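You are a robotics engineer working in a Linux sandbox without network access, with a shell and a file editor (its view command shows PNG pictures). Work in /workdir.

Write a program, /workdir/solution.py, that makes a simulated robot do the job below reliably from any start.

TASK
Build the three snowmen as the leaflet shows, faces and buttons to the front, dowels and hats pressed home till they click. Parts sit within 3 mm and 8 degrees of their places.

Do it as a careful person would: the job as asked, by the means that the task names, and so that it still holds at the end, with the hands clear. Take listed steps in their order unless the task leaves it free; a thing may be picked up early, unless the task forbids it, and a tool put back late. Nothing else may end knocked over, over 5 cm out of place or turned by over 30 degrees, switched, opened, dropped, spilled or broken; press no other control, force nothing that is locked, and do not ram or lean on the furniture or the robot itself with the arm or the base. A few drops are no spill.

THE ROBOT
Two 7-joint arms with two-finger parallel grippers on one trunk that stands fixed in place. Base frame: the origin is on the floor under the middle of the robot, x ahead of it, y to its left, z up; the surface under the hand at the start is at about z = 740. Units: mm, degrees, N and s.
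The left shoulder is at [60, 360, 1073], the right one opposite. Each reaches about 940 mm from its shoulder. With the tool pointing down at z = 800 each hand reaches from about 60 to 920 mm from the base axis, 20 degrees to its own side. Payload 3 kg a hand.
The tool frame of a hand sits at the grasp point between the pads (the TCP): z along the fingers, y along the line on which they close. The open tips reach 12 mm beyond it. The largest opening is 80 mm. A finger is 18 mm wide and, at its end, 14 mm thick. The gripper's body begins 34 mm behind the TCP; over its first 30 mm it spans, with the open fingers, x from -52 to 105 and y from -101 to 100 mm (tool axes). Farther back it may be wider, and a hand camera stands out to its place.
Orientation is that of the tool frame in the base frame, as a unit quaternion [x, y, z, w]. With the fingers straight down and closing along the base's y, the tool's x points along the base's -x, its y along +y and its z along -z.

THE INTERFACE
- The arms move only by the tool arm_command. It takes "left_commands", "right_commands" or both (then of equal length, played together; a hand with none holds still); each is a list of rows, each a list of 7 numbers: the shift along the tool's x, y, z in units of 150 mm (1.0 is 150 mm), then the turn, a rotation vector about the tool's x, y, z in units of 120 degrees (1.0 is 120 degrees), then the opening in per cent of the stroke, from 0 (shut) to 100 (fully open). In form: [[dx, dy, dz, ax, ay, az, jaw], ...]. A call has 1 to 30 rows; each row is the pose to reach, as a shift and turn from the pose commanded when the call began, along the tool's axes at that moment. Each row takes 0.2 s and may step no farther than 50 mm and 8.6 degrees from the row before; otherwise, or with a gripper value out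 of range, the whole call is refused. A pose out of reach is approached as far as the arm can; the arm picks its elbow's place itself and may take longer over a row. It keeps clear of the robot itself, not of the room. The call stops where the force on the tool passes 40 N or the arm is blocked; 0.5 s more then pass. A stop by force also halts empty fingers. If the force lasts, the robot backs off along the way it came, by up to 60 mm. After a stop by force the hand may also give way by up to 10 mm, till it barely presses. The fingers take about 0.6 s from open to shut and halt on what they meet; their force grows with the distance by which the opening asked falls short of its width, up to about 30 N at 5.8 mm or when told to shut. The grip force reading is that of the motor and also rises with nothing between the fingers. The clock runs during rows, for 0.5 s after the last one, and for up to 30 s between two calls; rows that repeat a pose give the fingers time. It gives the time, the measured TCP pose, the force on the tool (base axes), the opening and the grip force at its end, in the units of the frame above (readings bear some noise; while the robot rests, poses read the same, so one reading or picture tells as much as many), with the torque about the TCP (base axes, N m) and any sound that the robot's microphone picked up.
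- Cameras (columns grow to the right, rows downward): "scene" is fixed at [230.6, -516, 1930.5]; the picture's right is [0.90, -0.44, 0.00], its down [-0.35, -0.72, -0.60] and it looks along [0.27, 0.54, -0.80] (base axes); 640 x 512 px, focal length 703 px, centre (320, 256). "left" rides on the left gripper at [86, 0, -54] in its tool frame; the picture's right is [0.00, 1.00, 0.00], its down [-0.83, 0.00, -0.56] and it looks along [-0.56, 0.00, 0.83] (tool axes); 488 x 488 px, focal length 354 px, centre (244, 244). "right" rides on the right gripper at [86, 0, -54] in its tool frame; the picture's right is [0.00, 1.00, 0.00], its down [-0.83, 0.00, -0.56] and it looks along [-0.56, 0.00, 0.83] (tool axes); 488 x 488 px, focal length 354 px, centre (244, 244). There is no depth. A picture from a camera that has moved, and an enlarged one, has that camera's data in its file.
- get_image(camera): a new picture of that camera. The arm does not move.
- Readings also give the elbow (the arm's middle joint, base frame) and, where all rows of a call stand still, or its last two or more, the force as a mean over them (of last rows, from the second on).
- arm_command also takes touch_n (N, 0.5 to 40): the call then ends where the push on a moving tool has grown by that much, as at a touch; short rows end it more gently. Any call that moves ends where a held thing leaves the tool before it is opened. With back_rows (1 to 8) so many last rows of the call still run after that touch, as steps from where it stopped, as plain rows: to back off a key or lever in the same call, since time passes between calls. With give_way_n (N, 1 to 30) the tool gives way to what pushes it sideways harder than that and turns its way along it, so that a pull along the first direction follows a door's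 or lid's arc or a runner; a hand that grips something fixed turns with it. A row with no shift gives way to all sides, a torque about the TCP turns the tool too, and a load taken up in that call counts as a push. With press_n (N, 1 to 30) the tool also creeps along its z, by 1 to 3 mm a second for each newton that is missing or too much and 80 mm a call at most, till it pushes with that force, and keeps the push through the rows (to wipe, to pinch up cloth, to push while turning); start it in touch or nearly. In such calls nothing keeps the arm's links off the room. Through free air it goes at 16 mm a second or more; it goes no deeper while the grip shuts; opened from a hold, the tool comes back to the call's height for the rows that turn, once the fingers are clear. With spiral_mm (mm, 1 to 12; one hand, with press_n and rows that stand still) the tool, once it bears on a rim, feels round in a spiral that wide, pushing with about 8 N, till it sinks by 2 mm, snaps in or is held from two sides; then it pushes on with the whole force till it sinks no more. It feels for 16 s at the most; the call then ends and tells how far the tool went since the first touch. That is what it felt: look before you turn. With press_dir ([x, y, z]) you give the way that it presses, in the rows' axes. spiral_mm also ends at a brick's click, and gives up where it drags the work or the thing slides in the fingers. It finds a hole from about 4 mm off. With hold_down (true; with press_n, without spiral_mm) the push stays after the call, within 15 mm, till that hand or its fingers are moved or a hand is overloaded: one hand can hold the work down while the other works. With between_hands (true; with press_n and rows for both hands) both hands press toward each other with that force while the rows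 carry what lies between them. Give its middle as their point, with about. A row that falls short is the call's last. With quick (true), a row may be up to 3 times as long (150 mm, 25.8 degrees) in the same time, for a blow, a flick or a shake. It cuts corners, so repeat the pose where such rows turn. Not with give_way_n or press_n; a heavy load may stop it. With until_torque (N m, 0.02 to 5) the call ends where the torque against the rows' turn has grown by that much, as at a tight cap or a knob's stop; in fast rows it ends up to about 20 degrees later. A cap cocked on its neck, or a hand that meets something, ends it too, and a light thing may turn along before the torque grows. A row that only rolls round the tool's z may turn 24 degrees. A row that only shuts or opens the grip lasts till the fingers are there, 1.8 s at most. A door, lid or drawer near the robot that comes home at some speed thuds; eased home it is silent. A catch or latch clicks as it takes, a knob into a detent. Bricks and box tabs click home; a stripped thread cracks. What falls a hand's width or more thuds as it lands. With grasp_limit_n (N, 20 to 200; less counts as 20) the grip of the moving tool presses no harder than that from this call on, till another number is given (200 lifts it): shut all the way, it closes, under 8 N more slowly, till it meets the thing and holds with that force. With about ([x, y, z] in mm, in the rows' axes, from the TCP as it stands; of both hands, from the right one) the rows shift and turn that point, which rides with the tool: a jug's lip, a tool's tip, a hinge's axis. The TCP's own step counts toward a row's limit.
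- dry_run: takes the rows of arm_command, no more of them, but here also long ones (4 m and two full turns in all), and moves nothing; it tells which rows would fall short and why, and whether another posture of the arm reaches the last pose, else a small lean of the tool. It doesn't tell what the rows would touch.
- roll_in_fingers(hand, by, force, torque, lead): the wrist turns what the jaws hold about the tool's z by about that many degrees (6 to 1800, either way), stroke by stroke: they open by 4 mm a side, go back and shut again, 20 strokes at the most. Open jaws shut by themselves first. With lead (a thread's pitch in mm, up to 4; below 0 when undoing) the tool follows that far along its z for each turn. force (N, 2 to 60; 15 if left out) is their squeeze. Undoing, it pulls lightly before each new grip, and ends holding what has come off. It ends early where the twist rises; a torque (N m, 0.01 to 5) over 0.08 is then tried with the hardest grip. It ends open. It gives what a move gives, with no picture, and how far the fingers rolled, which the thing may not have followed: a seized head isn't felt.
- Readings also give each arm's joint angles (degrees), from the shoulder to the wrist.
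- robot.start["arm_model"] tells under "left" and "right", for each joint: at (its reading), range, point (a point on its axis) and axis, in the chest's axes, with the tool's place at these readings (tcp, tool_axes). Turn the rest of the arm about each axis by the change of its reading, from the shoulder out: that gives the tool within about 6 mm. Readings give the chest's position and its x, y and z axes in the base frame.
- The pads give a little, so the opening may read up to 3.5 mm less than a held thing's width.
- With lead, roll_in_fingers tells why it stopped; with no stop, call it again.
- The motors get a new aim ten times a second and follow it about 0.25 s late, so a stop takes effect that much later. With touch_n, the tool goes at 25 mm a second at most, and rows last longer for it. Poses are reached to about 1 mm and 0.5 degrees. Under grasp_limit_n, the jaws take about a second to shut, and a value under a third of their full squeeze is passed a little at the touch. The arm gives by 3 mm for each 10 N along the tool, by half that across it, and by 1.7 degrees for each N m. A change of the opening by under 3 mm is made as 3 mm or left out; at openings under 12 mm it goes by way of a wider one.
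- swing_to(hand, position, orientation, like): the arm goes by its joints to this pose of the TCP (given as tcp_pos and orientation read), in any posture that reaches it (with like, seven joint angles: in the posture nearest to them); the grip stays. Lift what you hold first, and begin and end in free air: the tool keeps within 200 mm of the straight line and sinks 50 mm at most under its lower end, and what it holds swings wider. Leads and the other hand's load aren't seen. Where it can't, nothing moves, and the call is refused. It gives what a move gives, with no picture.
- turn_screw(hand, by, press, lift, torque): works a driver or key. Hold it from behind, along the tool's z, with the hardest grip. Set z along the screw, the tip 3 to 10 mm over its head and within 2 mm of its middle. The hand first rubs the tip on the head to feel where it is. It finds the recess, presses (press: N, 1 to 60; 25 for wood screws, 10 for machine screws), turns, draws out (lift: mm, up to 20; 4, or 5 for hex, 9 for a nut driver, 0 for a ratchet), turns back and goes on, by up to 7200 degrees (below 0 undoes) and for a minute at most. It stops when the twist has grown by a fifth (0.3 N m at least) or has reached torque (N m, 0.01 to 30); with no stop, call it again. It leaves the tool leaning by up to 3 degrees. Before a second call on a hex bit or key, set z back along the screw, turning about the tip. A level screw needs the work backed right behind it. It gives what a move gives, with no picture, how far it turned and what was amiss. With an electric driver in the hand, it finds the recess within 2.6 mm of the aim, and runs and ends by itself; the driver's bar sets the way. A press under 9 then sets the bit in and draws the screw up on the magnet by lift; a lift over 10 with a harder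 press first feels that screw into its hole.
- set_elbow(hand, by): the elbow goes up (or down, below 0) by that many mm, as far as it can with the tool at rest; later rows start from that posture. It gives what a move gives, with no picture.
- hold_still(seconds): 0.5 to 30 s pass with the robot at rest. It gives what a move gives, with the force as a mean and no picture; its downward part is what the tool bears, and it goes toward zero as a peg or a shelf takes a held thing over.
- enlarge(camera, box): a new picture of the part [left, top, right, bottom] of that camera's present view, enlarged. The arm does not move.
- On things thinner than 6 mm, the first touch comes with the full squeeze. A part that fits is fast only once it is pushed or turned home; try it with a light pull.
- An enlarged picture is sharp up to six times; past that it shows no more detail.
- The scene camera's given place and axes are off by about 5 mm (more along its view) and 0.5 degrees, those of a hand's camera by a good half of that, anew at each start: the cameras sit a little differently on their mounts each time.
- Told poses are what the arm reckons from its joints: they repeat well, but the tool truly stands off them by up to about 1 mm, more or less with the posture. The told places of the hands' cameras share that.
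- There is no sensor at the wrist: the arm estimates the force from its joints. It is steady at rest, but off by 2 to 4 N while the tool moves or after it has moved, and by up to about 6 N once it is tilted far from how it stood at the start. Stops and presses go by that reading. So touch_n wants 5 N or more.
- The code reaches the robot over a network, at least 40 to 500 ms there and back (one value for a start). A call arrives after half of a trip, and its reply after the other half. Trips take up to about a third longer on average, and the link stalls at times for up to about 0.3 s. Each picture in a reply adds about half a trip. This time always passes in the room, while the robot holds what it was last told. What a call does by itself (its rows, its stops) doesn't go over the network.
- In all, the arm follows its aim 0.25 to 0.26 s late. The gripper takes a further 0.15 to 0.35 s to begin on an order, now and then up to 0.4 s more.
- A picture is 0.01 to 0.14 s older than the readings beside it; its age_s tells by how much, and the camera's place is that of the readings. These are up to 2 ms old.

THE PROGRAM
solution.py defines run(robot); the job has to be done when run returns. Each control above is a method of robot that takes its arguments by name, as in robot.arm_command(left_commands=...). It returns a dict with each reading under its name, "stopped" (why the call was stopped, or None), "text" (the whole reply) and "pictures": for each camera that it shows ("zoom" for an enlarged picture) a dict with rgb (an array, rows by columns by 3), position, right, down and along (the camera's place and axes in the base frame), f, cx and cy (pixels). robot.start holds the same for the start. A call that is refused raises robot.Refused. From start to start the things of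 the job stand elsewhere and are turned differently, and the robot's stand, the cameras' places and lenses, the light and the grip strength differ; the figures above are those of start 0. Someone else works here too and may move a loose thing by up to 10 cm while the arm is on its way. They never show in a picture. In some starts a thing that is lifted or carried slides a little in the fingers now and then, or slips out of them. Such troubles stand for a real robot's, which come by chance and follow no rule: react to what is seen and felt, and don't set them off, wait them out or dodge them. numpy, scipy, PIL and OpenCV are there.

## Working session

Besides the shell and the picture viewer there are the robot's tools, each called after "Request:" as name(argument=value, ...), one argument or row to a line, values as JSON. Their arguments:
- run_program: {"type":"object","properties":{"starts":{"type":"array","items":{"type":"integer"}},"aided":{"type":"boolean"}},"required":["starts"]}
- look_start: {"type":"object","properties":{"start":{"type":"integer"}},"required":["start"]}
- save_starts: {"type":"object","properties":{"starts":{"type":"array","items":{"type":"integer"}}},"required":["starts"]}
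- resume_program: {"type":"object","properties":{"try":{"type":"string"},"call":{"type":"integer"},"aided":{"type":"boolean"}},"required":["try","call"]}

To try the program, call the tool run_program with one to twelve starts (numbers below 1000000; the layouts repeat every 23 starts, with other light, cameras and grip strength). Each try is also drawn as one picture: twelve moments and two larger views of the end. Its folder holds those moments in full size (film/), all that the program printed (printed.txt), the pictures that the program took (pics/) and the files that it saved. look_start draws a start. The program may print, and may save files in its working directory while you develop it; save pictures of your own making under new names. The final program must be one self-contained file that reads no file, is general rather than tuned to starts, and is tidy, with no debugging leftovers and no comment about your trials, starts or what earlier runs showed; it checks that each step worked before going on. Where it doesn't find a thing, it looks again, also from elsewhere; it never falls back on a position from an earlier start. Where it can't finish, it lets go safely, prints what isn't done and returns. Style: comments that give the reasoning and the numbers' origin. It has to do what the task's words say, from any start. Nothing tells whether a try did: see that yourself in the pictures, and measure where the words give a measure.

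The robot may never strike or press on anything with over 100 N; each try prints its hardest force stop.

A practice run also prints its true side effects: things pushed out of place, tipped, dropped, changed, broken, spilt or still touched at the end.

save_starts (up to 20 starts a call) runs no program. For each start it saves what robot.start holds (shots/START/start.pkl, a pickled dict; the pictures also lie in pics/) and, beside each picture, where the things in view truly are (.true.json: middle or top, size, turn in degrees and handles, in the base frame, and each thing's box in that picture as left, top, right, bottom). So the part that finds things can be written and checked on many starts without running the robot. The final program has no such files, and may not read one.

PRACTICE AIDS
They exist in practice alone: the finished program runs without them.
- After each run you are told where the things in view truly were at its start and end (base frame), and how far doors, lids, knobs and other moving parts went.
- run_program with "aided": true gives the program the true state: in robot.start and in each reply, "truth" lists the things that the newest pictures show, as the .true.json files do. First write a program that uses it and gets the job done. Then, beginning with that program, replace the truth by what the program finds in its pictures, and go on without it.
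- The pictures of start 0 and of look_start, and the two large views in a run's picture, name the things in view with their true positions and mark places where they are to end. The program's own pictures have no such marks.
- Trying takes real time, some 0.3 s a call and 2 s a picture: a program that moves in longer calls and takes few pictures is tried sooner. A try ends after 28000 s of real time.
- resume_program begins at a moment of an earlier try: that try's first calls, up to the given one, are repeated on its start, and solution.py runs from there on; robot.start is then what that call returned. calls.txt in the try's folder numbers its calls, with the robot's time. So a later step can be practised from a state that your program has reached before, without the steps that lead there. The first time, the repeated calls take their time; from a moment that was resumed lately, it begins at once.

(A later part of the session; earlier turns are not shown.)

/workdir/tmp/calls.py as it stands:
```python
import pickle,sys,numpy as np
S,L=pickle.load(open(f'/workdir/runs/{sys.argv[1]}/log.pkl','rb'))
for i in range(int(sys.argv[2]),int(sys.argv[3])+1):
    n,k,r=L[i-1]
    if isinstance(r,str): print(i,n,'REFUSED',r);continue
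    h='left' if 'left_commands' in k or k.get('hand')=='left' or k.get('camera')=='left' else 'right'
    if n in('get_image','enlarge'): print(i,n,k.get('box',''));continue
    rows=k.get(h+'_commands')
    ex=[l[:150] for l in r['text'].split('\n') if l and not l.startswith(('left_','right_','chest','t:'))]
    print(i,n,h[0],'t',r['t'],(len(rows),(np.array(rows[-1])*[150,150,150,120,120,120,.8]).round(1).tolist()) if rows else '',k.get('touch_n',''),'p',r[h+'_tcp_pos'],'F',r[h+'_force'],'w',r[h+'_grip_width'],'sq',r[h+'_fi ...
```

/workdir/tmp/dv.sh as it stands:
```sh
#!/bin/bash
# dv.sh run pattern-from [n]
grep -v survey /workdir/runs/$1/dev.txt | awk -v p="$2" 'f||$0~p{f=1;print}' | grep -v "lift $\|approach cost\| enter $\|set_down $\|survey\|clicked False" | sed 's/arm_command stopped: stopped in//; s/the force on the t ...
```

```bash
cd /workdir && tmp/dv.sh 017_start50 "DROP red dowel" 48; echo ------; tmp/dv.sh 017_start55 "DROP blue dowel" 24; python3 tmp/calls.py 017_start46 236 241
```

```text
DROP red dowel 0.2 [ 115. -237. 967.]
[44-47] t68 enter TROUBLE dropped on purpose
[48-50] t73 release red dowel [ 764.1 -112.9 967.4] tilt 1.3 yaw 7.5 | T [795.0, -37.0, 753.0] 90 -22.0
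[50-55] t80 inspect red dowel [650.1 211.2 894. ] tilt 0.0 yaw -90.2 | T [795.0, -37.0, 753.0] 90 -22.0 high 0.0 it is not on its snowman
[60-67] t100 examine_part red dowel at [ 168. -107. 760.] -> red dowel [819.5 19.3 753.8] tilt 91.3 yaw 67.2 | T [795.0, -37.0, 753.0] 90 -22.0
[69-75] t121 grasp red dowel right on_the_table cost 84 [-112, -23, 0] hold [-12.2 0. 17.9] w 7.0/8.0
[78-78] t126 gauge_hold hold [-11.9 0.3 18.8] axis [-0.926, -0.005, 0.379] w 7.0 tool [-75, -24, 0]
[79-81] t133 release red dowel [ 468.4 -134.4 744.1] tilt 90.1 yaw 23.1 | T [484.0, -193.0, 744.0] 90 15.0
[81-85] t138 examine_part red dowel at [-180. -260. 744.] -> red dowel [ 467.8 -132.6 744.3] tilt 96.2 yaw 105.9 | T [484.0, -193.0, 744.0] 90 15.0
[81-85] t138 examine red dowel [ 468.4 -134.4 744.1] tilt 90.1 yaw 23.1 | T [484.0, -193.0, 744.0] 90 15.0 removed
[85-91] t149 grasp red dowel right on_its_seat cost 44 [105, -30, 0] hold [6.6 0. 9.7] w 7.0/8.0
[99-99] t160 gauge_hold hold [11.2 0.3 7.2] axis [0.802, 0.007, -0.597] w 7.0 tool [-30, 66, 0]
[101-101] t162 gauge_hold hold [11.3 0.3 7.3] axis [0.804, 0.007, -0.595] w 7.0 tool [-30, 53, 0]
[98-101] t162 sight_guide [650.1 211.2 770. ] [0.0, 0.0, 1.0]
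 call 103 row 7 (right hand): []
 call 104 row 4 (right hand): []
[107-107] t169 gauge_hold hold [15.6 0.4 3.2] axis [0.801, 0.004, -0.599] w 7.0 tool [-30, 53, 0]
[109-109] t171 gauge_hold hold [15.6 0.4 3.2] axis [0.803, 0.005, -0.596] w 7.0 tool [-30, 54, 0]
[106-109] t171 sight_guide [650.1 211.2 770. ] [0.0, 0.0, 1.0]
 call 111 row 5 (right hand): []
 call 112 row 4 (right hand): []
[115-115] t178 gauge_hold hold [15.7 0.3 3.3] axis [0.802, 0.006, -0.597] w 7.0 tool [-30, 53, 0]
[117-117] t179 gauge_hold hold [15.8 0.3 3.5] axis [0.804, 0.007, -0.595] w 7.0 tool [-30, 53, 0]
[114-117] t179 sight_guide [650.1 211.2 770. ] [0.0, 0.0, 1.0]
 call 119 row 4 (right hand): []
 call 120 row 4 (right hand): []
[92-121] t184 enter TROUBLE it does not go in
[122-122] t186 approach TROUBLE it cannot be put there as it is held
[122-122] t186 set_down TROUBLE it cannot be put there as it is held
[128-130] t203 release red dowel [ 466.1 -123.6 745.4] tilt 83.7 yaw 14.6 | T [484.0, -193.0, 744.0] 90 15.0
[130-134] t208 examine_part red dowel at [-183. -249. 745.] -> red dowel [ 467.5 -132.7 744. ] tilt 90.0 yaw 105.5 | T [484.0, -193.0, 744.0] 90 15.0
[130-134] t208 examine red dowel [ 466.1 -123.6 745.4] tilt 83.7 yaw 14.6 | T [484.0, -193.0, 744.0] 90 15.0 removed
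[134-140] t220 grasp red dowel right on_its_seat cost 46 [105, -24, 0] hold [5.9 0. 9.2] w 7.0/8.0
[147-147] t230 gauge_hold hold [6.1 0. 9.4] axis [0.908, 0.026, -0.418] w 7.0 tool [-30, 66, 0]
[149-149] t231 gauge_hold hold [6.1 0. 9.4] axis [0.914, 0.02, -0.406] w 7.0 tool [-27, 65, 1]
[146-149] t231 sight_guide [650.1 211.2 770. ] [0.0, 0.0, 1.0]
 call 151 row 9 (right hand): []
 call 152 row 3 (right hand): []
[155-155] t239 gauge_hold hold [ 6. -0. 9.3] axis [0.923, 0.026, -0.383] w 7.0 tool [-28, 66, 1]
[157-157] t240 gauge_hold hold [6. 0. 9.3] axis [0.928, 0.025, -0.371] w 7.0 tool [-27, 68, 1]
[154-157] t240 sight_guide [650. 211. 770.] [0.0, 0.0, 1.0]
 call 159 row 9 (right hand): []
 call 160 row 3 (right hand): []
[161-161] t247 approach TROUBLE it cannot be put there as it is held
[141-161] t247 enter TROUBLE it cannot be put there as it is held
[162-162] t249 approach TROUBLE it cannot be put there as it is held
[162-162] t249 set_down TROUBLE it cannot be put there as it is held
[169-171] t266 release red dowel [ 468.2 -133.3 744.6] tilt 92.2 yaw -162.5 | T [485.0, -193.0, 744.0] 90 15.0
------
DROP blue dowel 0.2 [ 127. -217. 913.]
[133-136] t206 enter TROUBLE dropped on purpose
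[137-139] t211 release blue dowel [776. -91.8 912.8] tilt 1.2 yaw 126.8
[139-143] t218 inspect blue dowel [649.4 39.1 859. ] tilt 0.0 yaw -90.1 high 0.0 it is not on its snowman
[148-159] t240 examine_part blue dowel at [ 126. -208. 760.] -> None
[162-168] t252 examine_part blue dowel at [ 183. -286. 760.] -> blue dowel [ 825.9 -159.2 776.9] tilt 90.5 yaw 114.0
[168-173] t263 grasp blue dowel right on_the_table cost 75 [114, -12, 0] hold [6.5 0. 9.5] w 6.7/8.0
[177-177] t270 gauge_hold hold [6.4 0.3 9.5] axis [-0.976, -0.002, 0.217] w 6.7 tool [-150, -12, 0]
 call 178 row 2 (right hand): []
[178-180] t277 release blue dowel [ 470.3 -113.2 744.1] tilt 90.1 yaw -133.8
[180-185] t283 examine_part blue dowel at [-179. -239. 744.] -> blue dowel [ 468.9 -115. 744. ] tilt 90.0 yaw 29.7
[180-185] t283 examine blue dowel [ 470.3 -113.2 744.1] tilt 90.1 yaw -133.8 removed
[185-191] t294 grasp blue dowel right on_its_seat cost 41 [30, -24, 0] hold [ 6. 0. 10.] w 6.7/8.0
[198-198] t303 gauge_hold hold [ 5.1 -0.1 9. ] axis [0.911, 0.04, -0.41] w 6.7 tool [-16, 66, 0]
[200-200] t304 gauge_hold hold [ 5.1 -0.1 9. ] axis [0.925, 0.021, -0.38] w 6.7 tool [-11, 66, 2]
[197-200] t304 sight_guide [649.4 39.1 770. ] [0.0, 0.0, 1.0]
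 call 202 row 9 (right hand): []
 call 203 row 4 (right hand): []
[204-204] t310 approach TROUBLE it cannot be put there as it is held
[192-204] t310 enter TROUBLE it cannot be put there as it is held
[205-205] t312 approach TROUBLE it cannot be put there as it is held
[205-205] t312 set_down TROUBLE it cannot be put there as it is held
[210-212] t326 release blue dowel [ 469. -114.9 745.2] tilt 91.7 yaw 122.5
[212-216] t331 examine_part blue dowel at [-180. -241. 745.] -> blue dowel [ 467.4 -114.4 743.5] tilt 88.6 yaw 31.6
236 get_image 
237 arm_command r t 418.2 (2, [1.4, 0.1, -0.6, -0.0, -0.0, 0.0, 20.0])  p [436.7, -83.9, 814.9] F [0.1, -0.6, 0.0] w 19.8 sq 0.0 ["right joints allow a turn about the tool's z of: [320.0, -80.0]"]
238 arm_command r t 421.2 (2, [22.9, -0.0, 50.0, 0.0, 0.0, 0.0, 20.0]) 8 p [436.8, -83.9, 759.5] F [-0.9, 0.0, 0.7] w 19.8 sq 0.0 ["right joints allow a turn about the tool's z of: [320.0, -80.0]"]
239 arm_command r t 422.7 (1, [0.0, 0.0, 0.0, 0.0, 0.0, 0.0, 0.0])  p [437.6, -83.3, 762.6] F [0.5, -1.2, 7.8] w 0.0 sq 19.8 ["right joints allow a turn about the tool's z of: [320.0, -80.0]", 'stops so far: 1, the hardest at 40 N', 'stopped in row 1 (right hand): the force on the tool passed its limit at 40 N (the readings are from after the stop); the commanded pose is now the me']
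240 arm_command r t 424.4 (1, [0.0, 0.0, 0.0, 0.0, 0.0, 0.0, 20.0])  p [437.6, -83.2, 762.8] F [1.2, -0.6, -0.2] w 19.9 sq 0.2 ["right joints allow a turn about the tool's z of: [320.0, -80.0]", 'stops so far: 1, the hardest at 40 N']
241 arm_command r t 426.4 (3, [-22.6, -0.0, -47.3, -0.4, -0.1, -0.1, 80.0])  p [435.9, -84.3, 812.1] F [0.0, 0.0, -0.6] w 79.8 sq 0.1 ["right joints allow a turn about the tool's z of: [320.0, -80.0]", 'stops so far: 1, the hardest at 40 N']
```

```bash
cd /workdir && tmp/dv.sh 017_start56 "DROP red dowel" 32; echo -----; tmp/dv.sh 017_start60 "DROP green dowel" 14; echo -----; tmp/dv.sh 017_start51 "examine red scarf|examine_part red scarf" 26
```

```text
DROP red dowel 0.4 [ 91. -174. 976.]
[47-50] t73 enter TROUBLE dropped on purpose
[51-53] t79 release red dowel [740.6 0.8 976. ] tilt 5.5 yaw 17.3 | T [790.0, 56.0, 753.0] 90 114.0
[53-58] t87 inspect red dowel [650.3 261.2 894. ] tilt 0.0 yaw -90.1 | T [790.0, 56.0, 753.0] 90 114.0 high 0.0 it is not on its snowman
[63-70] t109 examine_part red dowel at [197. -94. 760.] -> red dowel [846.1 81.2 753. ] tilt 90.0 yaw 24.3 | T [790.0, 56.0, 753.0] 90 114.0
[70-75] t119 grasp red dowel left on_the_table cost 84 [24, 18, 0] hold [-6.2 0. 10.1] w 6.8/8.0
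[80-80] t127 gauge_hold hold [-5.9 -0.6 10.6] axis [0.967, 0.005, 0.256] w 6.8 tool [-30, 18, 0]
 call 81 row 2 (left hand): []
[81-83] t135 release red dowel [469.6 115.4 744.4] tilt 89.9 yaw -115.1 | T [416.0, 144.0, 744.0] 90 61.0
[83-88] t141 examine_part red dowel at [-181. -60. 744.] -> red dowel [469.1 114.7 744. ] tilt 90.0 yaw 150.7 | T [416.0, 144.0, 744.0] 90 61.0
[83-88] t141 examine red dowel [469.6 115.4 744.4] tilt 89.9 yaw -115.1 | T [416.0, 144.0, 744.0] 90 61.0 removed
[88-93] t150 grasp red dowel left on_its_seat cost 40 [-29, -24, 0] hold [5.9 0. 9.6] w 6.8/8.0
[100-100] t159 gauge_hold hold [ 5.4 -0.5 9. ] axis [0.915, 0.002, -0.404] w 6.8 tool [104, 66, 0]
[102-102] t160 gauge_hold hold [ 5.4 -0.6 9. ] axis [0.914, 0.003, -0.405] w 6.8 tool [105, 66, 0]
[99-102] t160 sight_guide [650.3 261.2 770. ] [0.0, 0.0, 1.0]
 call 104 row 9 (left hand): []
 call 105 row 2 (left hand): []
 call 107 row 6 (left hand): []
[109-111] t180 release red dowel [649.8 260.7 856.8] tilt 0.1 yaw 14.6 | T [649.0, 264.0, 844.0] 2 -98.0
[105-111] t180 settle 
[111-115] t186 inspect red dowel [658.8 264.9 900.4] tilt 3.8 yaw 14.6 | T [649.0, 264.0, 844.0] 2 -98.0 high 6.4 it sits 6.4 mm high and 0 degrees turned
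[115-117] t190 grasp TROUBLE it is no longer where it was
[117-119] t192 inspect red dowel [657.2 265.1 900.2] tilt 3.3 yaw 89.9 | T [649.0, 264.0, 844.0] 2 -98.0 high 6.2 it sits 6.2 mm high and 0 degrees turned
[117-119] t192 examine red dowel [657.2 265.1 900.2] tilt 3.3 yaw 89.9 | T [649.0, 264.0, 844.0] 2 -98.0
[119-124] t202 grasp red dowel left on_its_seat cost 2 [-148, 3, 0] hold [-0.3 0. 3.5] w 7.6/8.0
[127-127] t205 gauge_hold hold [-1.1 -0.6 2.2] axis [0.014, -0.003, -1.0] w 7.2 tool [-150, 0, 0]
[129-129] t206 gauge_hold hold [-1.1 -0.6 2.2] axis [0.016, -0.006, -1.0] w 7.2 tool [-150, 1, 0]
[126-129] t206 sight_guide [649.4 260.8 770. ] [0.0, 0.0, 1.0]
 call 133 row 15 (left hand): ['heard: snap']
[134-136] t219 release red dowel [649.3 260.6 890.1] tilt 0.1 yaw 120.0 | T [647.0, 260.0, 832.0] 2 -101.0
[131-136] t219 settle 
[41-136] t219 build red dowel True
-----
DROP green dowel 0.65 [ 66. -162. 950.]
[66-69] t96 enter TROUBLE dropped on purpose
[70-72] t101 release green dowel [716.7 12.4 949.8] tilt 6.9 yaw 52.3 | T [763.0, 52.0, 753.0] 90 -50.0
[72-76] t109 inspect green dowel [650.6 171.4 876. ] tilt 0.0 yaw -90.1 | T [763.0, 52.0, 753.0] 90 -50.0 high 0.0 it is not on its snowman
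[81-88] t132 examine_part green dowel at [153. -91. 760.] -> green dowel [804.8 85.3 752.2] tilt 105.1 yaw -87.8 | T [763.0, 52.0, 753.0] 90 -50.0
[88-95] t146 grasp TROUBLE the fingers did not close on it
[95-100] t152 examine_part green dowel at [154. -89. 752.] -> green dowel [804. 86.4 753. ] tilt 90.0 yaw 39.6 | T [763.0, 52.0, 753.0] 90 -50.0
[95-100] t152 examine green dowel [804.8 85.3 752.2] tilt 105.1 yaw -87.8 | T [763.0, 52.0, 753.0] 90 -50.0 removed
[100-107] t166 grasp green dowel left on_the_table cost 77 [40, 0, 0] hold [26. 0. 9.7] w 6.7/8.0
[111-111] t172 gauge_hold hold [26.1 0. 9.7] axis [1.0, 0.002, 0.004] w 6.7 tool [-45, 0, 0]
 call 112 row 2 (left hand): []
[112-114] t179 release green dowel [470.7 54.9 744. ] tilt 90.3 yaw 22.9 | T [434.0, 92.0, 744.0] 90 -135.0
[114-121] t188 examine_part green dowel at [-180. -120. 744.] -> green dowel [471.9 54. 744. ] tilt 90.0 yaw 135.0 | T [434.0, 92.0, 744.0] 90 -135.0
[114-121] t188 examine green dowel [470.7 54.9 744. ] tilt 90.3 yaw 22.9 | T [434.0, 92.0, 744.0] 90 -135.0 removed
-----
[369-376] t558 examine_part red scarf at [144. -1. 760.] -> red scarf [795.3 175.9 760. ] tilt 0.0 yaw 90.0 | T [795.0, 176.0, 760.0] 0 -90.0
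[369-376] t558 examine red scarf [795.3 173.6 760. ] tilt 0.0 yaw 90.0 | T [795.0, 176.0, 760.0] 0 -90.0 removed
 call 385 row 1 (left hand): the held thing left the tool; []
[376-386] t575 grasp red scarf left on_its_seat cost 16 [-96, 42, 0] hold [-5.6 0. 9.7] w 34.0/36.0
[386-387] t576 lift TROUBLE it did not come up with the hand
[388-390] t581 release red scarf [795.2 176.4 815. ] tilt 0.3 yaw 173.9 | T [795.0, 176.0, 760.0] 0 -92.0
[390-394] t585 inspect red scarf [651. 260.9 863. ] tilt 0.0 yaw -90.1 | T [795.0, 176.0, 760.0] 0 -92.0 high 0.0 it is not on its snowman
[397-404] t598 examine_part red scarf at [145. 1. 760.] -> red scarf [795.5 176. 760. ] tilt 0.0 yaw 89.6 | T [795.0, 176.0, 760.0] 0 -92.0
[397-404] t598 examine red scarf [795.9 175.7 760. ] tilt 0.0 yaw 90.0 | T [795.0, 176.0, 760.0] 0 -92.0 removed
 call 418 row 1 (left hand): the held thing left the tool; []
[404-422] t620 grasp red scarf left on_its_seat cost 13 [-94, 42, 0] hold [-6. 0. 9.9] w 32.3/36.0
[426-426] t624 gauge_hold hold [-6.1 0. 9.9] axis [0.669, -0.007, -0.743] w 32.1 tool [-120, 42, 0]
[425-426] t624 sight_guide [651.5 261.7 910. ] [0.004, 0.005, 1.0]
[429-429] t629 gauge_hold hold [-6.3 0.2 9.9] axis [0.666, -0.01, -0.746] w 32.1 tool [-120, 42, 0]
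[430-432] t634 release red scarf [651.2 261.1 862. ] tilt 0.2 yaw 150.0 | T [651.0, 261.0, 863.0] 0 -120.0
[429-432] t634 settle 
[432-436] t638 inspect red scarf [650.9 260.3 863.4] tilt 0.2 yaw 150.1 | T [651.0, 261.0, 863.0] 0 -120.0 high 0.4 None
[369-436] t638 build red scarf True
[436-438] t639 inspect green belly [650.9 170.9 828.7] tilt 0.0 yaw -90.0 | T [651.0, 171.0, 828.0] 0 -90.0 high 0.0 None
[436-438] t639 build green belly True
[438-444] t647 examine_part green scarf at [145. -68. 760.] -> green scarf [795.1 105.7 760. ] tilt 0.0 yaw 91.7 | T [795.0, 106.0, 760.0] 0 -90.0
[438-444] t647 examine green scarf [795.8 106.4 760. ] tilt 0.0 yaw 90.0 | T [795.0, 106.0, 760.0] 0 -90.0 removed
 call 450 row 1 (left hand): the held thing left the tool; []
[444-451] t659 grasp green scarf left on_its_seat cost 9 [64, 30, 0] hold [-4.4 0. 8.9] w 29.2/31.6
[455-455] t663 gauge_hold hold [-4.5 -0. 9.2] axis [0.455, -0.005, -0.89] w 29.2 tool [90, 30, 0]
[454-455] t663 sight_guide [650.9 169.8 892.1] [0.0, -0.008, 1.0]
```

```bash
cd /workdir && python3 tmp/calls.py 017_start51 382 388 | cut -c1-150; echo; python3 tmp/calls.py 017_start51 409 424 | cut -c1-150; echo; tmp/dv.sh 017_start51 "examine_part blue scarf" 8; tmp/dv.sh 017_start66 "examine_part blue scarf" 16;  tmp/dv.sh 017_start56 "examine_part green scarf" 16; cat tmp/sc.py
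```

```text
382 arm_command l t 568.8 (2, [-0.2, -0.1, -0.2, -0.0, 0.0, -0.0, 48.0])  p [795.6, 177.7, 826.3] F [-0.4, 2.3, 1.1] w 48.1 sq 0.0 ["left joints allow
383 arm_command l t 571.6 (2, [-36.8, 0.0, 40.9, 0.0, 0.0, 0.0, 48.0]) 8 p [795.9, 178.6, 771.1] F [-0.6, 1.7, 1.2] w 48.1 sq 0.0 ["left joints allow 
384 arm_command l t 572.5 (1, [0.0, 0.0, 0.0, 0.0, 0.0, 0.0, 37.0])  p [795.9, 178.5, 771.0] F [-0.4, 1.7, 1.4] w 37.0 sq 0.0 ["left joints allow a tu
385 arm_command l t 573.7 (1, [0.0, 0.0, 0.0, 0.0, 0.0, 0.0, 32.8])  p [795.8, 178.5, 771.0] F [-0.6, 1.7, 1.3] w 30.7 sq 5.6 ["left joints allow a tu
386 arm_command l t 574.9 (1, [0.0, 0.0, 0.0, 0.0, 0.0, 0.0, 32.8])  p [795.8, 178.5, 771.0] F [-0.5, 1.8, 1.4] w 34.0 sq 1.9 ["left joints allow a tu
387 arm_command l t 576.4 (2, [36.8, -0.1, -40.9, 0.0, 0.0, 0.0, 32.8])  p [795.4, 178.7, 826.1] F [-2.2, 1.5, -0.6] w 33.2 sq 0.0 ["left joints allow
388 hold_still r t 577.9   p [480.0, -300.1, 1050.2] F [-0.1, -1.1, -0.9] w 80.0 sq 0.0 []

409 arm_command l t 606.1 (2, [-0.1, -0.5, -0.1, -0.0, 0.0, -0.0, 48.0])  p [795.7, 178.1, 826.1] F [-1.0, 2.5, -0.1] w 48.1 sq 0.0 ["left joints allo
410 arm_command l t 608.8 (2, [-36.8, -0.0, 40.9, 0.0, 0.0, 0.0, 48.0]) 8 p [796.1, 178.2, 770.9] F [-3.1, 1.6, 0.8] w 48.1 sq 0.0 ["left joints allow
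411 arm_command l t 610.1 (1, [0.0, 0.0, 0.0, 0.0, 0.0, 0.0, 37.0])  p [796.2, 178.2, 771.2] F [-3.2, 1.5, 0.7] w 37.0 sq 0.0 ["left joints allow a tu
412 arm_command l t 611.1 (1, [0.0, 0.0, 0.0, 0.0, 0.0, 0.0, 32.8])  p [795.9, 178.3, 771.2] F [-3.9, 1.5, 1.2] w 31.3 sq 3.5 ["left joints allow a tu
413 arm_command l t 611.9 (1, [0.0, 0.0, 0.0, 0.0, 0.0, 0.0, 32.8])  p [795.9, 178.3, 771.2] F [-4.1, 1.6, 1.3] w 31.3 sq 3.2 ["left joints allow a tu
414 arm_command l t 612.8 (1, [0.0, 0.0, 0.0, 0.0, 0.0, 0.0, 37.0])  p [795.9, 178.3, 771.3] F [-2.9, 1.5, 0.9] w 37.2 sq 0.1 ["left joints allow a tu
415 arm_command l t 613.7 (1, [0.0, 0.0, 0.0, 0.0, 0.0, 0.0, 32.2])  p [795.9, 178.3, 771.2] F [-2.9, 1.4, 0.8] w 32.5 sq 1.1 ["left joints allow a tu
416 arm_command l t 614.5 (1, [0.0, 0.0, 0.0, 0.0, 0.0, 0.0, 32.2])  p [795.9, 178.3, 771.2] F [-3.0, 1.5, 0.7] w 32.8 sq 1.2 ["left joints allow a tu
417 arm_command l t 615.4 (1, [0.0, 0.0, 0.0, 0.0, 0.0, 0.0, 37.0])  p [795.9, 178.3, 771.2] F [-2.9, 1.3, 0.9] w 36.8 sq 0.1 ["left joints allow a tu
418 arm_command l t 616.9 (1, [0.0, 0.0, 0.0, 0.0, 0.0, 0.0, 32.2])  p [795.9, 178.3, 771.4] F [-3.2, 1.4, 1.2] w 31.7 sq 2.9 ["left joints allow a tu
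419 arm_command l t 617.7 (1, [0.0, 0.0, 0.0, 0.0, 0.0, 0.0, 32.2])  p [795.9, 178.3, 771.3] F [-3.0, 1.2, 1.2] w 31.7 sq 2.6 ["left joints allow a tu
420 arm_command l t 618.6 (1, [0.0, 0.0, 0.0, 0.0, 0.0, 0.0, 37.0])  p [795.9, 178.3, 771.3] F [-3.0, 1.3, 0.8] w 36.8 sq 0.1 ["left joints allow a tu
421 arm_command l t 619.8 (1, [0.0, 0.0, 0.0, 0.0, 0.0, 0.0, 31.7])  p [795.9, 178.3, 771.4] F [-3.0, 1.3, 0.9] w 32.3 sq 2.2 ["left joints allow a tu
422 arm_command l t 620.5 (1, [0.0, 0.0, 0.0, 0.0, 0.0, 0.0, 31.7])  p [795.9, 178.3, 771.4] F [-3.0, 1.4, 1.1] w 32.3 sq 2.9 ["left joints allow a tu
423 arm_command l t 621.5 (2, [36.7, 0.1, -41.0, 0.0, 0.0, 0.0, 31.7])  p [795.7, 178.2, 825.4] F [-0.8, 2.3, -0.1] w 32.3 sq 2.6 ["left joints allow 
424 swing_to l t 623.1   p [750.8, 305.4, 935.7] F [-0.8, 1.9, -0.3] w 32.1 sq 1.9 []

[466-473] t686 examine_part blue scarf at [144. 71. 760.] -> blue scarf [795.2 246.4 760. ] tilt 0.0 yaw 90.7 | T [795.0, 246.0, 760.0] 0 -90.0
[466-473] t686 examine blue scarf [794.8 244.9 760. ] tilt 0.0 yaw 90.0 | T [795.0, 246.0, 760.0] 0 -90.0 removed
 call 480 row 1 (left hand): the held thing left the tool; []
 call 483 row 1 (left hand): the held thing left the tool; []
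[473-484] t703 grasp blue scarf left on_its_seat cost 6 [-117, 12, 0] hold [0.3 0. 8.9] w 26.7/28.0
[484-485] t705 lift TROUBLE it did not come up with the hand
[486-488] t710 release blue scarf [795.2 246.3 815.2] tilt 0.3 yaw 153.2 | T [795.0, 246.0, 760.0] 0 -88.0
[488-491] t715 inspect blue scarf [650.7 87.9 837.2] tilt 0.0 yaw -90.1 | T [795.0, 246.0, 760.0] 0 -88.0 high 0.0 it is not on its snowman
[509-516] t860 examine_part blue scarf at [145. 70. 760.] -> blue scarf [744.8 245.2 760. ] tilt 0.0 yaw 92.8 | T [745.0, 246.0, 760.0] 0 -90.0
[509-516] t860 examine blue scarf [744.6 244.5 760. ] tilt 0.0 yaw 90.0 | T [745.0, 246.0, 760.0] 0 -90.0 removed
 call 523 row 1 (left hand): the held thing left the tool; []
[516-524] t876 grasp blue scarf left on_its_seat cost 5 [-118, 12, 0] hold [-0.3 0. 8.5] w 26.0/28.0
[524-525] t878 lift TROUBLE it did not come up with the hand
 call 529 arm_command stopped: ['heard: thud']
DROP blue scarf 0.9 [-92. 14. 856.]
[526-530] t888 set_down TROUBLE dropped on purpose
[531-533] t893 release blue scarf [507.3 188.8 856.4] tilt 15.3 yaw 137.8 | T [509.0, 190.0, 753.0] 0 -103.0
[533-535] t895 inspect blue scarf [599.5 87.8 837.2] tilt 0.0 yaw -90.1 | T [509.0, 190.0, 753.0] 0 -103.0 high 0.0 it is not on its snowman
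[538-543] t907 examine_part blue scarf at [-91. 15. 753.] -> blue scarf [508.9 189.8 753. ] tilt 0.0 yaw 88.4 | T [509.0, 190.0, 753.0] 0 -103.0
[538-543] t907 examine blue scarf [508.9 189.6 753. ] tilt 0.0 yaw 90.0 | T [509.0, 190.0, 753.0] 0 -103.0 removed
 call 550 row 1 (left hand): the held thing left the tool; []
[543-553] t925 grasp blue scarf left on_its_seat cost 21 [18, 0, 0] hold [6.5 0. 9.7] w 25.5/28.0
[557-557] t929 gauge_hold hold [ 6.3 -0.3 9.6] axis [-0.017, 0.009, -1.0] w 25.5 tool [30, 0, 0]
[556-557] t929 sight_guide [598.5 87.5 875. ] [-0.007, -0.002, 1.0]
[437-444] t757 examine_part green scarf at [146. -69. 760.] -> green scarf [794.6 104.9 760. ] tilt 0.0 yaw 90.5 | T [795.0, 106.0, 760.0] 0 -90.0
[437-444] t757 examine green scarf [795.8 105.7 760. ] tilt 0.0 yaw 90.0 | T [795.0, 106.0, 760.0] 0 -90.0 removed
[444-451] t771 grasp green scarf left on_its_seat cost 9 [65, 30, 0] hold [-4.9 0. 9.3] w 29.2/31.6
 call 452 row 2 (left hand): the held thing left the tool; []
[452-454] t775 approach TROUBLE it has slipped out
[452-454] t775 enter TROUBLE it has slipped out
[455-457] t780 release green scarf [650.1 123.3 927.8] tilt 0.1 yaw 0.1 | T [795.0, 106.0, 760.0] 0 -88.0
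[457-460] t784 inspect green scarf [650.2 171.2 849.6] tilt 0.0 yaw -90.1 | T [795.0, 106.0, 760.0] 0 -88.0 high 0.0 it is not on its snowman
[463-469] t796 examine_part green scarf at [145. -70. 760.] -> green scarf [796.3 105.5 760. ] tilt 0.0 yaw 89.3 | T [795.0, 106.0, 760.0] 0 -88.0
[463-469] t796 examine green scarf [795. 104.4 760. ] tilt 0.0 yaw 90.0 | T [795.0, 106.0, 760.0] 0 -88.0 removed
[469-481] t814 grasp green scarf left on_its_seat cost 9 [-90, 30, 0] hold [-4.9 0. 8.8] w 28.4/31.6
[485-485] t818 gauge_hold hold [-5. -0.7 9.1] axis [0.461, 0.02, -0.887] w 28.8 tool [-120, 30, 0]
[484-485] t818 sight_guide [651.5 170.3 892.1] [0.009, -0.007, 1.0]
[488-488] t825 gauge_hold hold [-5. -0.7 9.1] axis [0.447, 0.023, -0.894] w 28.8 tool [-119, 28, 2]
[489-491] t831 release green scarf [651. 171. 849.1] tilt 0.2 yaw 149.8 | T [650.0, 171.0, 850.0] 0 -120.0
[488-491] t831 settle 
import pickle,sys,re,glob,numpy as np
for d in sorted(glob.glob(f'/workdir/runs/{sys.argv[1]}*')):
    S,L=pickle.load(open(d+'/log.pkl','rb'))
    for l in open(d+'/dev.txt'):
        m=re.match(r'\[(\d+)-(\d+)\] t\d+ grasp (\w+) scarf (\w+) (\w+) cost \d+ (\[.*?\]) hold (\[.*?\]) w (\S+)',l)
        if not m: continue
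        b=int(m[2]);h=m[4];seq=[]
        for i in range(b-3,b+16):
            n,k,r=L[i]
            if isinstance(r,str) or h+'_grip_width' not in r: continue
            if i>b and r[h+'_grip_width']>float(m[8].split('/')[1])+2: break
            seq.append(f"{'|' if i==b else ''}{r[h+'_grip_width']:.1f}/{r[h+'_finger_force']:.1f}{'!' if r['stopped'] and 'left the' in r['stopped'] else ''}{'T' if 'thud' in r['text'] else ''}")
        print(d[-2:],b,m[3][0],m[8].split('/')[1],m[6],re.sub(' +',' ',m[7]),' '.join(seq[:10]))
```

```bash
cd /workdir && python3 tmp/sc.py 017 | cut -c1-190
```

```text
46 702 r 36.0 [100, 36, 0] [-6.4 0. 10. ] 37.2/0.0 27.7/13.4! 33.1/2.5 |33.1/3.0 33.1/1.8
46 740 r 36.0 [0, -10, 0] [-5.7 0. 10.3] 36.9/0.1 33.2/2.6 33.1/3.1 |33.1/2.7 33.1/2.7 33.1/2.6 33.1/2.6 33.1/2.5 33.1/2.8 33.1/3.0
46 778 g 31.6 [85, 30, 0] [-5.2 0. 9.3] 32.9/0.0 28.7/2.1 28.7/2.0 |28.7/1.8 28.7/1.6 28.7/2.1 28.7/1.6 28.7/2.0 28.7/2.0
46 808 b 28.0 [-122, 12, 0] [-0.2 0. 8.5] 28.7/0.1 25.3/2.7! 25.3/2.4 |25.3/2.5 25.3/2.2 25.3/2.4 25.3/2.2 25.3/2.4
48 516 r 36.0 [97, 36, 0] [-6.1 0. 10.2] 37.3/0.0 33.3/2.7 33.3/2.3 |33.3/1.6 33.3/1.6
48 546 r 36.0 [145, 18, 0] [-5.8 0. 9.5] 37.0/0.0 33.7/3.0 33.3/2.0 |33.3/1.9 33.3/2.5 33.3/2.2 33.3/2.0 33.3/2.5
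48 578 g 31.6 [90, 30, 0] [-5.3 0. 8.9] 32.7/0.0 24.1/11.5! 29.4/2.1 |29.4/2.0 29.0/1.6
48 614 g 31.6 [-137, 24, 0] [-6. 0. 9.8] 32.3/0.0 29.4/1.8 29.4/1.8 |29.4/2.4 29.4/2.0 29.4/2.4 29.4/1.6 29.4/2.1 29.4/2.5
48 642 b 28.0 [117, 12, 0] [-0.3 0. 8.5] 29.0/0.0 25.7/2.4 25.7/2.2 |25.7/2.3 25.7/1.7
48 672 b 28.0 [-160, 0, 0] [6.2 0. 9.5] 29.0/0.0 21.1/11.4! 25.7/1.8 |25.7/1.3 25.7/1.0 25.7/1.0 25.7/1.4 25.7/1.2
49 516 r 36.0 [-102, 36, 0] [-5.4 0. 9.9] 36.8/0.1 28.4/13.0! 33.6/1.7 |33.6/1.8 33.6/2.1 33.6/1.9 33.6/1.9 33.6/2.1 33.9/2.6
49 544 g 31.6 [73, 30, 0] [-5.6 0. 9.1] 32.8/0.1 29.6/1.8 29.6/1.6 |29.6/2.0 29.6/2.0 29.6/1.9 29.6/1.7 29.6/2.1 29.6/1.8
49 576 b 28.0 [-112, 12, 0] [-1. 0. 9.1] 28.7/0.0 25.8/0.4! 26.4/2.1 |26.4/1.9 26.4/1.8 26.4/1.5 26.4/1.9 26.1/2.2
50 702 r 36.0 [-93, 42, 0] [-5.9 0. 9.9] 37.0/0.0 32.4/0.0! 33.1/1.5 |33.1/2.4 33.1/1.7 33.1/1.2
50 733 r 36.0 [-161, 38, -1] [0.3 0. 8.5] 37.4/0.1 33.4/2.5 33.1/1.7 |33.1/1.4 33.1/2.7 33.1/1.1 33.1/1.9 33.1/1.8 33.1/1.5
50 763 g 31.6 [-97, 30, 0] [-5.4 0. 8.9] 33.1/0.1 29.3/2.0! 29.3/1.6 |29.3/2.1 29.3/1.7 29.3/1.5 29.3/1.5 29.3/1.7 29.3/2.0
50 792 b 28.0 [112, 12, 0] [0.2 0. 8.5] 29.0/0.0 26.2/2.5 26.2/2.4 |26.2/2.4
50 821 b 28.0 [-101, 12, 0] [-0.3 0. 8.5] 29.0/0.0 20.9/11.7! 25.9/1.8 |25.7/1.2 25.9/1.3 25.9/1.7 25.9/1.3 25.9/1.4 25.9/1.6
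51 386 r 36.0 [-96, 42, 0] [-5.6 0. 9.7] 37.0/0.0 30.7/5.6! 34.0/1.9 |33.2/0.0 33.2/0.0
51 422 r 36.0 [-94, 42, 0] [-6. 0. 9.9] 36.8/0.1 32.3/2.2 32.3/2.9 |32.3/2.6 32.1/1.9 32.1/2.2 32.1/1.2 32.1/1.8 32.1/2.4
51 451 g 31.6 [64, 30, 0] [-4.4 0. 8.9] 33.0/0.1 26.9/5.8! 29.2/1.7 |29.2/2.4 29.2/2.0 29.2/2.4 29.2/2.1 29.2/2.2 29.2/2.5
51 484 b 28.0 [-117, 12, 0] [0.3 0. 8.9] 29.2/0.0 23.1/6.2! 26.7/2.0 |25.0/0.0 25.0/0.1
51 510 b 28.0 [-114, 12, 0] [-0.4 0. 8.3] 28.6/0.0 26.0/2.1 26.0/2.2 |26.0/1.9 26.0/1.9 26.0/2.5 26.0/2.2 26.0/2.3
53 459 r 36.0 [88, 36, 0] [-5.9 0. 9.8] 37.5/0.1 32.9/1.2 32.9/1.9 |32.9/1.5 32.9/2.2 32.9/1.9 32.9/1.6 32.9/1.5 33.0/1.7
53 487 g 31.6 [76, 30, 0] [-4.5 0. 9.5] 32.9/0.0 23.1/16.8! 29.4/2.8 |29.3/2.7 29.3/2.3 29.3/2.4 29.3/2.1 29.3/2.3 29.4/3.1
53 519 b 28.0 [118, 12, 0] [-0.1 0. 8.6] 28.9/0.0 25.6/2.8 25.6/2.8 |25.6/2.4 25.6/2.0 25.5/1.7 25.5/1.6 25.5/2.0
55 540 r 36.0 [-92, 42, 0] [-5.9 0. 10.2] 37.1/0.2 32.8/2.0 32.8/1.6 |32.8/1.5 32.8/1.8 32.6/1.5
55 569 r 36.0 [159, 30, 0] [-6.1 0. 9.9] 36.8/0.1 27.7/13.4! 33.8/2.1 |33.6/2.3 33.6/2.4 33.6/2.7 33.6/2.4 33.6/2.4
55 595 g 31.6 [39, 7, 0] [-0.4 0. 9.1] 32.6/0.1 29.4/2.0 29.4/1.8 |29.4/2.5 29.4/2.7 29.4/2.4 29.4/2.4 29.4/2.9 29.4/2.4
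55 628 b 28.0 [119, 12, 0] [-0.1 0. 8.3] 28.8/0.0 21.3/15.5! 26.1/2.0 |25.9/1.6 26.1/1.2
55 660 b 28.0 [-111, 0, 0] [5.8 0. 9.8] 28.6/0.0 25.6/2.8 25.6/2.5 |25.6/2.9 25.6/2.8 25.6/3.2 25.6/2.6 25.6/2.8 25.6/2.6
56 421 r 36.0 [-98, 36, 0] [-6.6 0. 9.8] 37.1/0.0 33.1/2.5 33.1/1.8 |33.1/2.3 33.1/2.4 33.1/2.4 33.1/2.2 33.1/2.5 33.1/3.2
56 451 g 31.6 [65, 30, 0] [-4.9 0. 9.3] 33.1/0.0 29.2/2.1 29.2/2.6 |23.8/14.7! 28.4/0.0 28.4/0.1 28.4/0.1
56 481 g 31.6 [-90, 30, 0] [-4.9 0. 8.8] 32.0/0.1 28.4/1.3 28.4/1.5 |29.2/3.2 28.8/1.3 28.8/1.5 28.8/1.7 28.8/1.8 28.8/2.5
56 514 b 28.0 [-105, 12, 0] [-0.3 0. 8. ] 28.4/0.0 25.6/3.1 25.6/3.2 |25.6/2.7 25.6/3.4 25.6/2.5 25.6/3.1 25.6/2.6 25.6/3.2
60 468 r 36.0 [-92, 42, 0] [-5.9 0. 9.9] 37.1/0.2 32.6/2.0 32.6/1.8 |32.6/2.4 32.6/2.0
60 501 r 36.0 [123, 30, 0] [-6.4 0. 9.8] 37.1/0.0 32.6/1.8 32.6/1.8 |32.6/1.6 32.6/1.8 32.6/2.1 32.6/2.0 32.6/2.2 32.6/1.5
60 529 g 31.6 [71, 30, 0] [-5.1 0. 9. ] 32.6/0.2 23.0/16.7! 29.1/2.9 |29.1/2.5 29.1/2.3 29.1/2.6 29.1/2.5 29.1/2.9 29.1/2.9
60 559 b 28.0 [-115, 12, 0] [-0.3 0. 9.1] 29.1/0.0 20.2/16.1! 25.9/2.9 |25.9/2.1 25.9/2.6
60 593 b 28.0 [13, 0, 0] [-6.4 0. 9.6] 28.8/0.1 25.0/2.4! 25.3/3.1 |25.3/2.8 25.3/2.7 25.3/2.8 25.3/3.1 25.3/2.6 25.3/3.3
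64 439 r 36.0 [101, 36, 0] [-5.5 0. 9.9] 37.6/0.1 33.1/2.5 33.1/2.6 |33.1/2.5 33.1/2.4
64 475 r 36.0 [0, -5, 0] [-3.5 0. 6.4] 36.9/0.1 32.7/3.6 32.7/3.5 |32.7/3.6 32.7/3.5 32.7/3.6 32.7/3.5 32.7/3.3 32.7/2.7 32.7/3.2
64 515 g 31.6 [89, 30, 0] [-4.4 0. 8.9] 32.7/0.0 28.1/2.2 28.1/2.5 |28.1/1.9 28.1/2.2 28.1/2.3 28.1/1.9 28.1/2.3
64 545 b 28.0 [108, 12, 0] [-0.3 0. 8.7] 28.9/0.1 25.1/2.7! 25.5/2.8 |25.5/3.4 25.1/2.6 25.5/3.4
64 575 b 28.0 [12, 0, 0] [-6.1 0. 10. ] 28.9/0.0 25.5/2.9 25.5/2.4 |25.5/2.4 25.5/2.6 25.5/3.1 25.5/2.7 25.5/2.9 25.5/3.3
65 441 r 36.0 [-91, 42, 0] [-6.2 0. 9.6] 37.2/0.1 32.7/1.7 32.7/2.5 |32.7/1.6
65 473 r 36.0 [-89, 42, 0] [-5.5 0. 10.2] 37.2/0.0 33.1/1.8 32.7/1.8 |32.7/1.2 32.7/2.1 32.7/1.1 32.7/1.6 32.7/1.8 33.1/1.6
65 505 g 31.6 [-98, 30, 0] [-5. 0. 8.8] 32.7/0.2 28.9/2.9! 28.9/2.8 |28.9/2.3 28.9/2.6
65 537 g 31.6 [176, 24, 0] [-5.9 0. 10.2] 31.9/0.0 28.9/2.0 28.9/2.0 |28.9/2.1 28.9/2.3 28.9/2.0 28.9/1.2 28.9/1.8
65 565 b 28.0 [121, 12, 0] [-0.3 0. 8.4] 28.9/0.0 25.5/2.4! 25.5/2.2 |25.5/2.3
65 592 b 28.0 [-102, 12, 0] [-0.3 0. 8.8] 28.5/0.0 25.5/3.2! 25.5/2.8 |25.5/3.4 25.5/3.1 25.5/3.4 25.5/3.4 25.5/3.2 25.5/2.7
66 420 r 36.0 [95, 36, 0] [-6. 0. 10.4] 36.6/0.0 33.1/1.6 33.1/1.8 |33.1/1.2 33.1/0.8
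66 460 r 36.0 [1, -19, 0] [-6.2 0. 10.3] 36.8/0.2 32.4/2.4 32.4/1.9 |32.4/1.8 32.4/2.2 32.4/2.4 32.4/1.9 32.4/1.7 32.4/1.5 32.4/1.8
66 494 g 31.6 [77, 30, 0] [-4.6 0. 9.2] 32.7/0.1 23.5/13.8! 29.2/2.8 |29.2/2.8 29.2/2.6 29.2/2.7 29.2/2.2 29.2/2.5 29.2/2.9
66 524 b 28.0 [-118, 12, 0] [-0.3 0. 8.5] 29.0/0.1 20.7/13.6! 26.0/2.4 |26.5/0.3 26.0/1.6 26.0/2.3 26.0/1.9
66 553 b 28.0 [18, 0, 0] [6.5 0. 9.7] 28.5/0.1 25.5/2.6 25.5/2.7 |25.5/2.9 25.5/2.5 25.5/2.6 25.5/2.4 25.5/2.8 25.5/2.9
```

```bash
cd /workdir && ls runs/017_start51 runs/017_start51/film | head -40; grep -h "lean_of" runs/017_*/dev.txt | sed 's/  */ /g; s/tilt [0-9.]* yaw [-0-9.]*//' | cut -d' ' -f4- | head -90; du -sh runs; df -h /workdir | tail -1
```

```text
runs/017_start51:
calls.txt
dev.txt
film
film.png
log.pkl
pics
printed.txt
snap.pkl
solution.py

runs/017_start51/film:
00_0s.png
01_35s.png
02_85s.png
03_123s.png
04_177s.png
05_247s.png
06_384s.png
07_533s.png
08_658s.png
09_771s.png
10_951s.png
11_1058s.png
red hat [598.2 260.9 917.6]  | T [599.0, 260.0, 913.0] 1 -86.0 lean 1.5
green hat [597.2 172.6 898.1]  | T [599.0, 171.0, 894.0] 0 -120.0 lean 1.9
green hat [600.4 172.5 898.1]  | T [600.0, 173.0, 894.0] 1 -120.0 lean 1.5
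blue hat [598.8 90.1 880.5]  | T [615.0, -109.0, 759.0] 0 -90.0 lean 1.0
red hat [599.6 261.2 917.6]  | T [600.0, 261.0, 913.0] 0 -86.0 lean 1.0
green hat [600.3 172.9 898.1]  | T [600.0, 173.0, 894.0] 1 -120.0 lean 1.6
blue hat [599.9 89.5 880.5]  | T [615.0, -109.0, 759.0] 0 -90.0 lean 1.3
red hat [598.8 261.2 917.6]  | T [600.0, 261.0, 913.0] 0 179.0 lean 0.3
green hat [600.3 171.7 898.1]  | T [601.0, 171.0, 894.0] 0 -52.0 lean 1.2
blue hat [597.3 87.9 880.4]  lean 2.1
blue hat [600.4 88.5 880.5]  lean 1.1
red hat [600.6 261.2 917.6]  | T [600.0, 261.0, 913.0] 0 179.0 lean 1.5
green hat [601.2 170.8 898.1]  | T [601.0, 171.0, 894.0] 0 -52.0 lean 2.0
green hat [599.7 171. 898.1]  | T [599.0, 171.0, 894.0] 1 -52.0 lean 0.6
blue hat [600.5 87.8 880.4]  lean 1.2
red hat [599.9 210.1 917.6]  | T [599.0, 210.0, 913.0] 0 -12.0 lean 1.4
green hat [599.3 121.1 898.1]  | T [599.0, 121.0, 894.0] 0 171.0 lean 1.3
blue hat [601.3 39.2 880.4]  lean 1.3
red hat [600. 210.4 917.6]  | T [600.0, 210.0, 913.0] 0 -12.0 lean 1.1
green hat [599.7 120.7 898.1]  | T [600.0, 121.0, 894.0] 0 171.0 lean 1.0
blue hat [601. 38.4 880.4]  lean 0.6
red hat [648.8 210.4 917.6]  | T [649.0, 211.0, 913.0] 0 83.0 lean 1.5
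green hat [648.1 120.7 898.1]  | T [648.0, 122.0, 894.0] 1 -50.0 lean 1.7
green hat [649.9 120.4 898.1]  | T [649.0, 121.0, 894.0] 0 -50.0 lean 0.8
blue hat [649.8 38.6 880.4]  | T [665.0, -159.0, 759.0] 0 -90.0 lean 0.6
red hat [649.9 210.2 917.6]  | T [649.0, 211.0, 913.0] 0 83.0 lean 0.9
green hat [650. 121. 898.1]  | T [649.0, 121.0, 894.0] 0 -50.0 lean 0.3
blue hat [650.5 37.3 880.4]  | T [665.0, -159.0, 759.0] 0 -90.0 lean 1.4
red hat [650.7 259.9 917.6]  | T [651.0, 260.0, 913.0] 0 -9.0 lean 1.1
green hat [648.7 169.9 898.1]  | T [649.0, 170.0, 894.0] 1 -61.0 lean 2.3
green hat [650. 170.3 898.1]  | T [650.0, 171.0, 894.0] 0 -61.0 lean 1.0
blue hat [649.9 85.8 880.4]  lean 2.3
blue hat [649.8 87.9 880.5]  lean 0.9
red hat [651.2 261. 917.6]  | T [651.0, 260.0, 913.0] 0 -9.0 lean 0.3
green hat [650.9 170.4 898.1]  | T [650.0, 171.0, 894.0] 0 -61.0 lean 0.6
blue hat [649.8 87.8 880.4]  lean 1.0
red hat [649.1 311.1 917.6]  | T [650.0, 311.0, 913.0] 0 -177.0 lean 0.6
green hat [648.4 220.5 898.1]  | T [649.0, 220.0, 894.0] 1 -19.0 lean 1.4
blue hat [649.3 137.6 880.5]  lean 0.7
red hat [649.6 311. 917.6]  | T [650.0, 311.0, 913.0] 0 -177.0 lean 0.3
green hat [649.2 220.8 898.1]  | T [649.0, 220.0, 894.0] 1 -19.0 lean 0.7
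blue hat [649.1 137.2 880.5]  lean 1.2
red hat [648.3 209.9 917.6]  | T [649.0, 209.0, 913.0] 1 69.0 lean 2.6
red hat [648.7 211.2 917.6]  | T [649.0, 212.0, 913.0] 0 68.0 lean 1.3
green hat [648.6 121.3 898.1]  | T [649.0, 121.0, 894.0] 1 -96.0 lean 1.2
blue hat [649.7 40.2 880.4]  lean 1.1
red hat [649.2 211.3 917.6]  | T [650.0, 212.0, 913.0] 0 68.0 lean 0.9
green hat [648.5 120.1 898.1]  | T [649.0, 121.0, 894.0] 1 -96.0 lean 2.2
green hat [649.5 122.3 898.1]  | T [650.0, 122.0, 894.0] 0 -96.0 lean 0.2
blue hat [649.7 38.1 880.5]  lean 1.0
red hat [649.9 260.3 917.6]  | T [650.0, 261.0, 913.0] 0 -85.0 lean 1.0
green hat [649.3 169.5 898.1]  | T [649.0, 170.0, 894.0] 1 -103.0 lean 1.9
green hat [650.3 170.8 898.1]  | T [650.0, 172.0, 894.0] 0 -103.0 lean 0.4
blue hat [648.1 88.6 880.5]  | T [665.0, -109.0, 759.0] 0 -90.0 lean 2.0
blue hat [648.7 86.6 880.4]  | T [665.0, -109.0, 759.0] 0 -90.0 lean 2.0
blue hat [649.2 87.4 880.5]  | T [665.0, -109.0, 759.0] 0 -90.0 lean 1.1
green hat [648.8 169.9 898.1]  | T [650.0, 172.0, 894.0] 0 -103.0 lean 1.9
green hat [649.2 170.8 898.1]  | T [650.0, 172.0, 894.0] 0 -103.0 lean 1.0
red hat [649.8 258.6 917.6]  | T [650.0, 261.0, 913.0] 0 -85.0 lean 2.7
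red hat [649.2 260.6 917.6]  | T [650.0, 262.0, 913.0] 0 -85.0 lean 1.3
blue hat [649.5 87.7 880.5]  | T [665.0, -109.0, 759.0] 0 -90.0 lean 0.7
red hat [650.1 262.3 917.6]  | T [650.0, 262.0, 913.0] 0 4.0 lean 1.0
green hat [651.7 172.6 898.1]  | T [651.0, 172.0, 894.0] 1 64.0 lean 1.6
blue hat [648.7 87.7 880.5]  | T [665.0, -109.0, 759.0] 0 -90.0 lean 1.9
blue hat [650.4 87.6 880.4]  | T [665.0, -109.0, 759.0] 0 -90.0 lean 0.9
green hat [650.1 170.9 898.1]  | T [651.0, 172.0, 894.0] 1 64.0 lean 0.7
red hat [650.3 261.3 917.6]  | T [650.0, 262.0, 913.0] 0 3.0 lean 0.4
blue hat [650. 87.6 880.5]  | T [665.0, -109.0, 759.0] 0 -90.0 lean 1.0
red hat [601. 261.1 917.6]  | T [601.0, 261.0, 913.0] 0 -54.0 lean 0.8
green hat [599.5 169.3 898.1]  | T [599.0, 169.0, 894.0] 1 -3.0 lean 2.1
green hat [599.8 171.4 898.1]  | T [600.0, 171.0, 894.0] 0 -3.0 lean 0.6
blue hat [599.2 87.7 880.5]  lean 1.4
blue hat [598.5 87.9 880.4]  lean 1.9
blue hat [600. 88.6 880.4]  lean 0.6
red hat [601. 261.1 917.6]  | T [601.0, 261.0, 913.0] 0 -54.0 lean 0.8
green hat [599.6 171.5 898.1]  | T [599.0, 171.0, 894.0] 0 -3.0 lean 0.8
red hat [647.8 209.5 917.6]  | T [649.0, 209.0, 913.0] 1 -38.0 lean 2.4
red hat [649.9 210.7 917.6]  | T [650.0, 211.0, 913.0] 0 -38.0 lean 1.2
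green hat [647.6 120.8 898.1]  | T [648.0, 120.0, 894.0] 1 142.0 lean 1.9
green hat [649.4 120.7 898.1]  | T [649.0, 121.0, 894.0] 0 142.0 lean 0.9
blue hat [648.4 39.6 880.5]  lean 1.5
red hat [649.4 210.6 917.6]  | T [650.0, 211.0, 913.0] 0 -38.0 lean 1.0
green hat [648.9 120.8 898.1]  | T [649.0, 121.0, 894.0] 0 142.0 lean 0.9
blue hat [649.6 38.8 880.5]  lean 0.2
red hat [599.3 261.7 917.6]  | T [600.0, 263.0, 913.0] 1 0.0 lean 1.0
green hat [598.6 169.4 898.1]  | T [599.0, 169.0, 894.0] 1 -53.0 lean 1.7
blue hat [599.7 87.7 880.5]  | T [630.0, -92.0, 759.0] 0 57.0 lean 0.2
blue hat [600. 86.1 880.4]  | T [630.0, -92.0, 759.0] 0 57.0 lean 1.8
blue hat [599.1 88.4 880.4]  | T [630.0, -92.0, 759.0] 0 57.0 lean 0.7
red hat [600. 260.8 917.6]  | T [600.0, 262.0, 913.0] 0 0.0 lean 0.2
3.0G	runs
/dev/vda        252G  4.4G   77G   6% /
```

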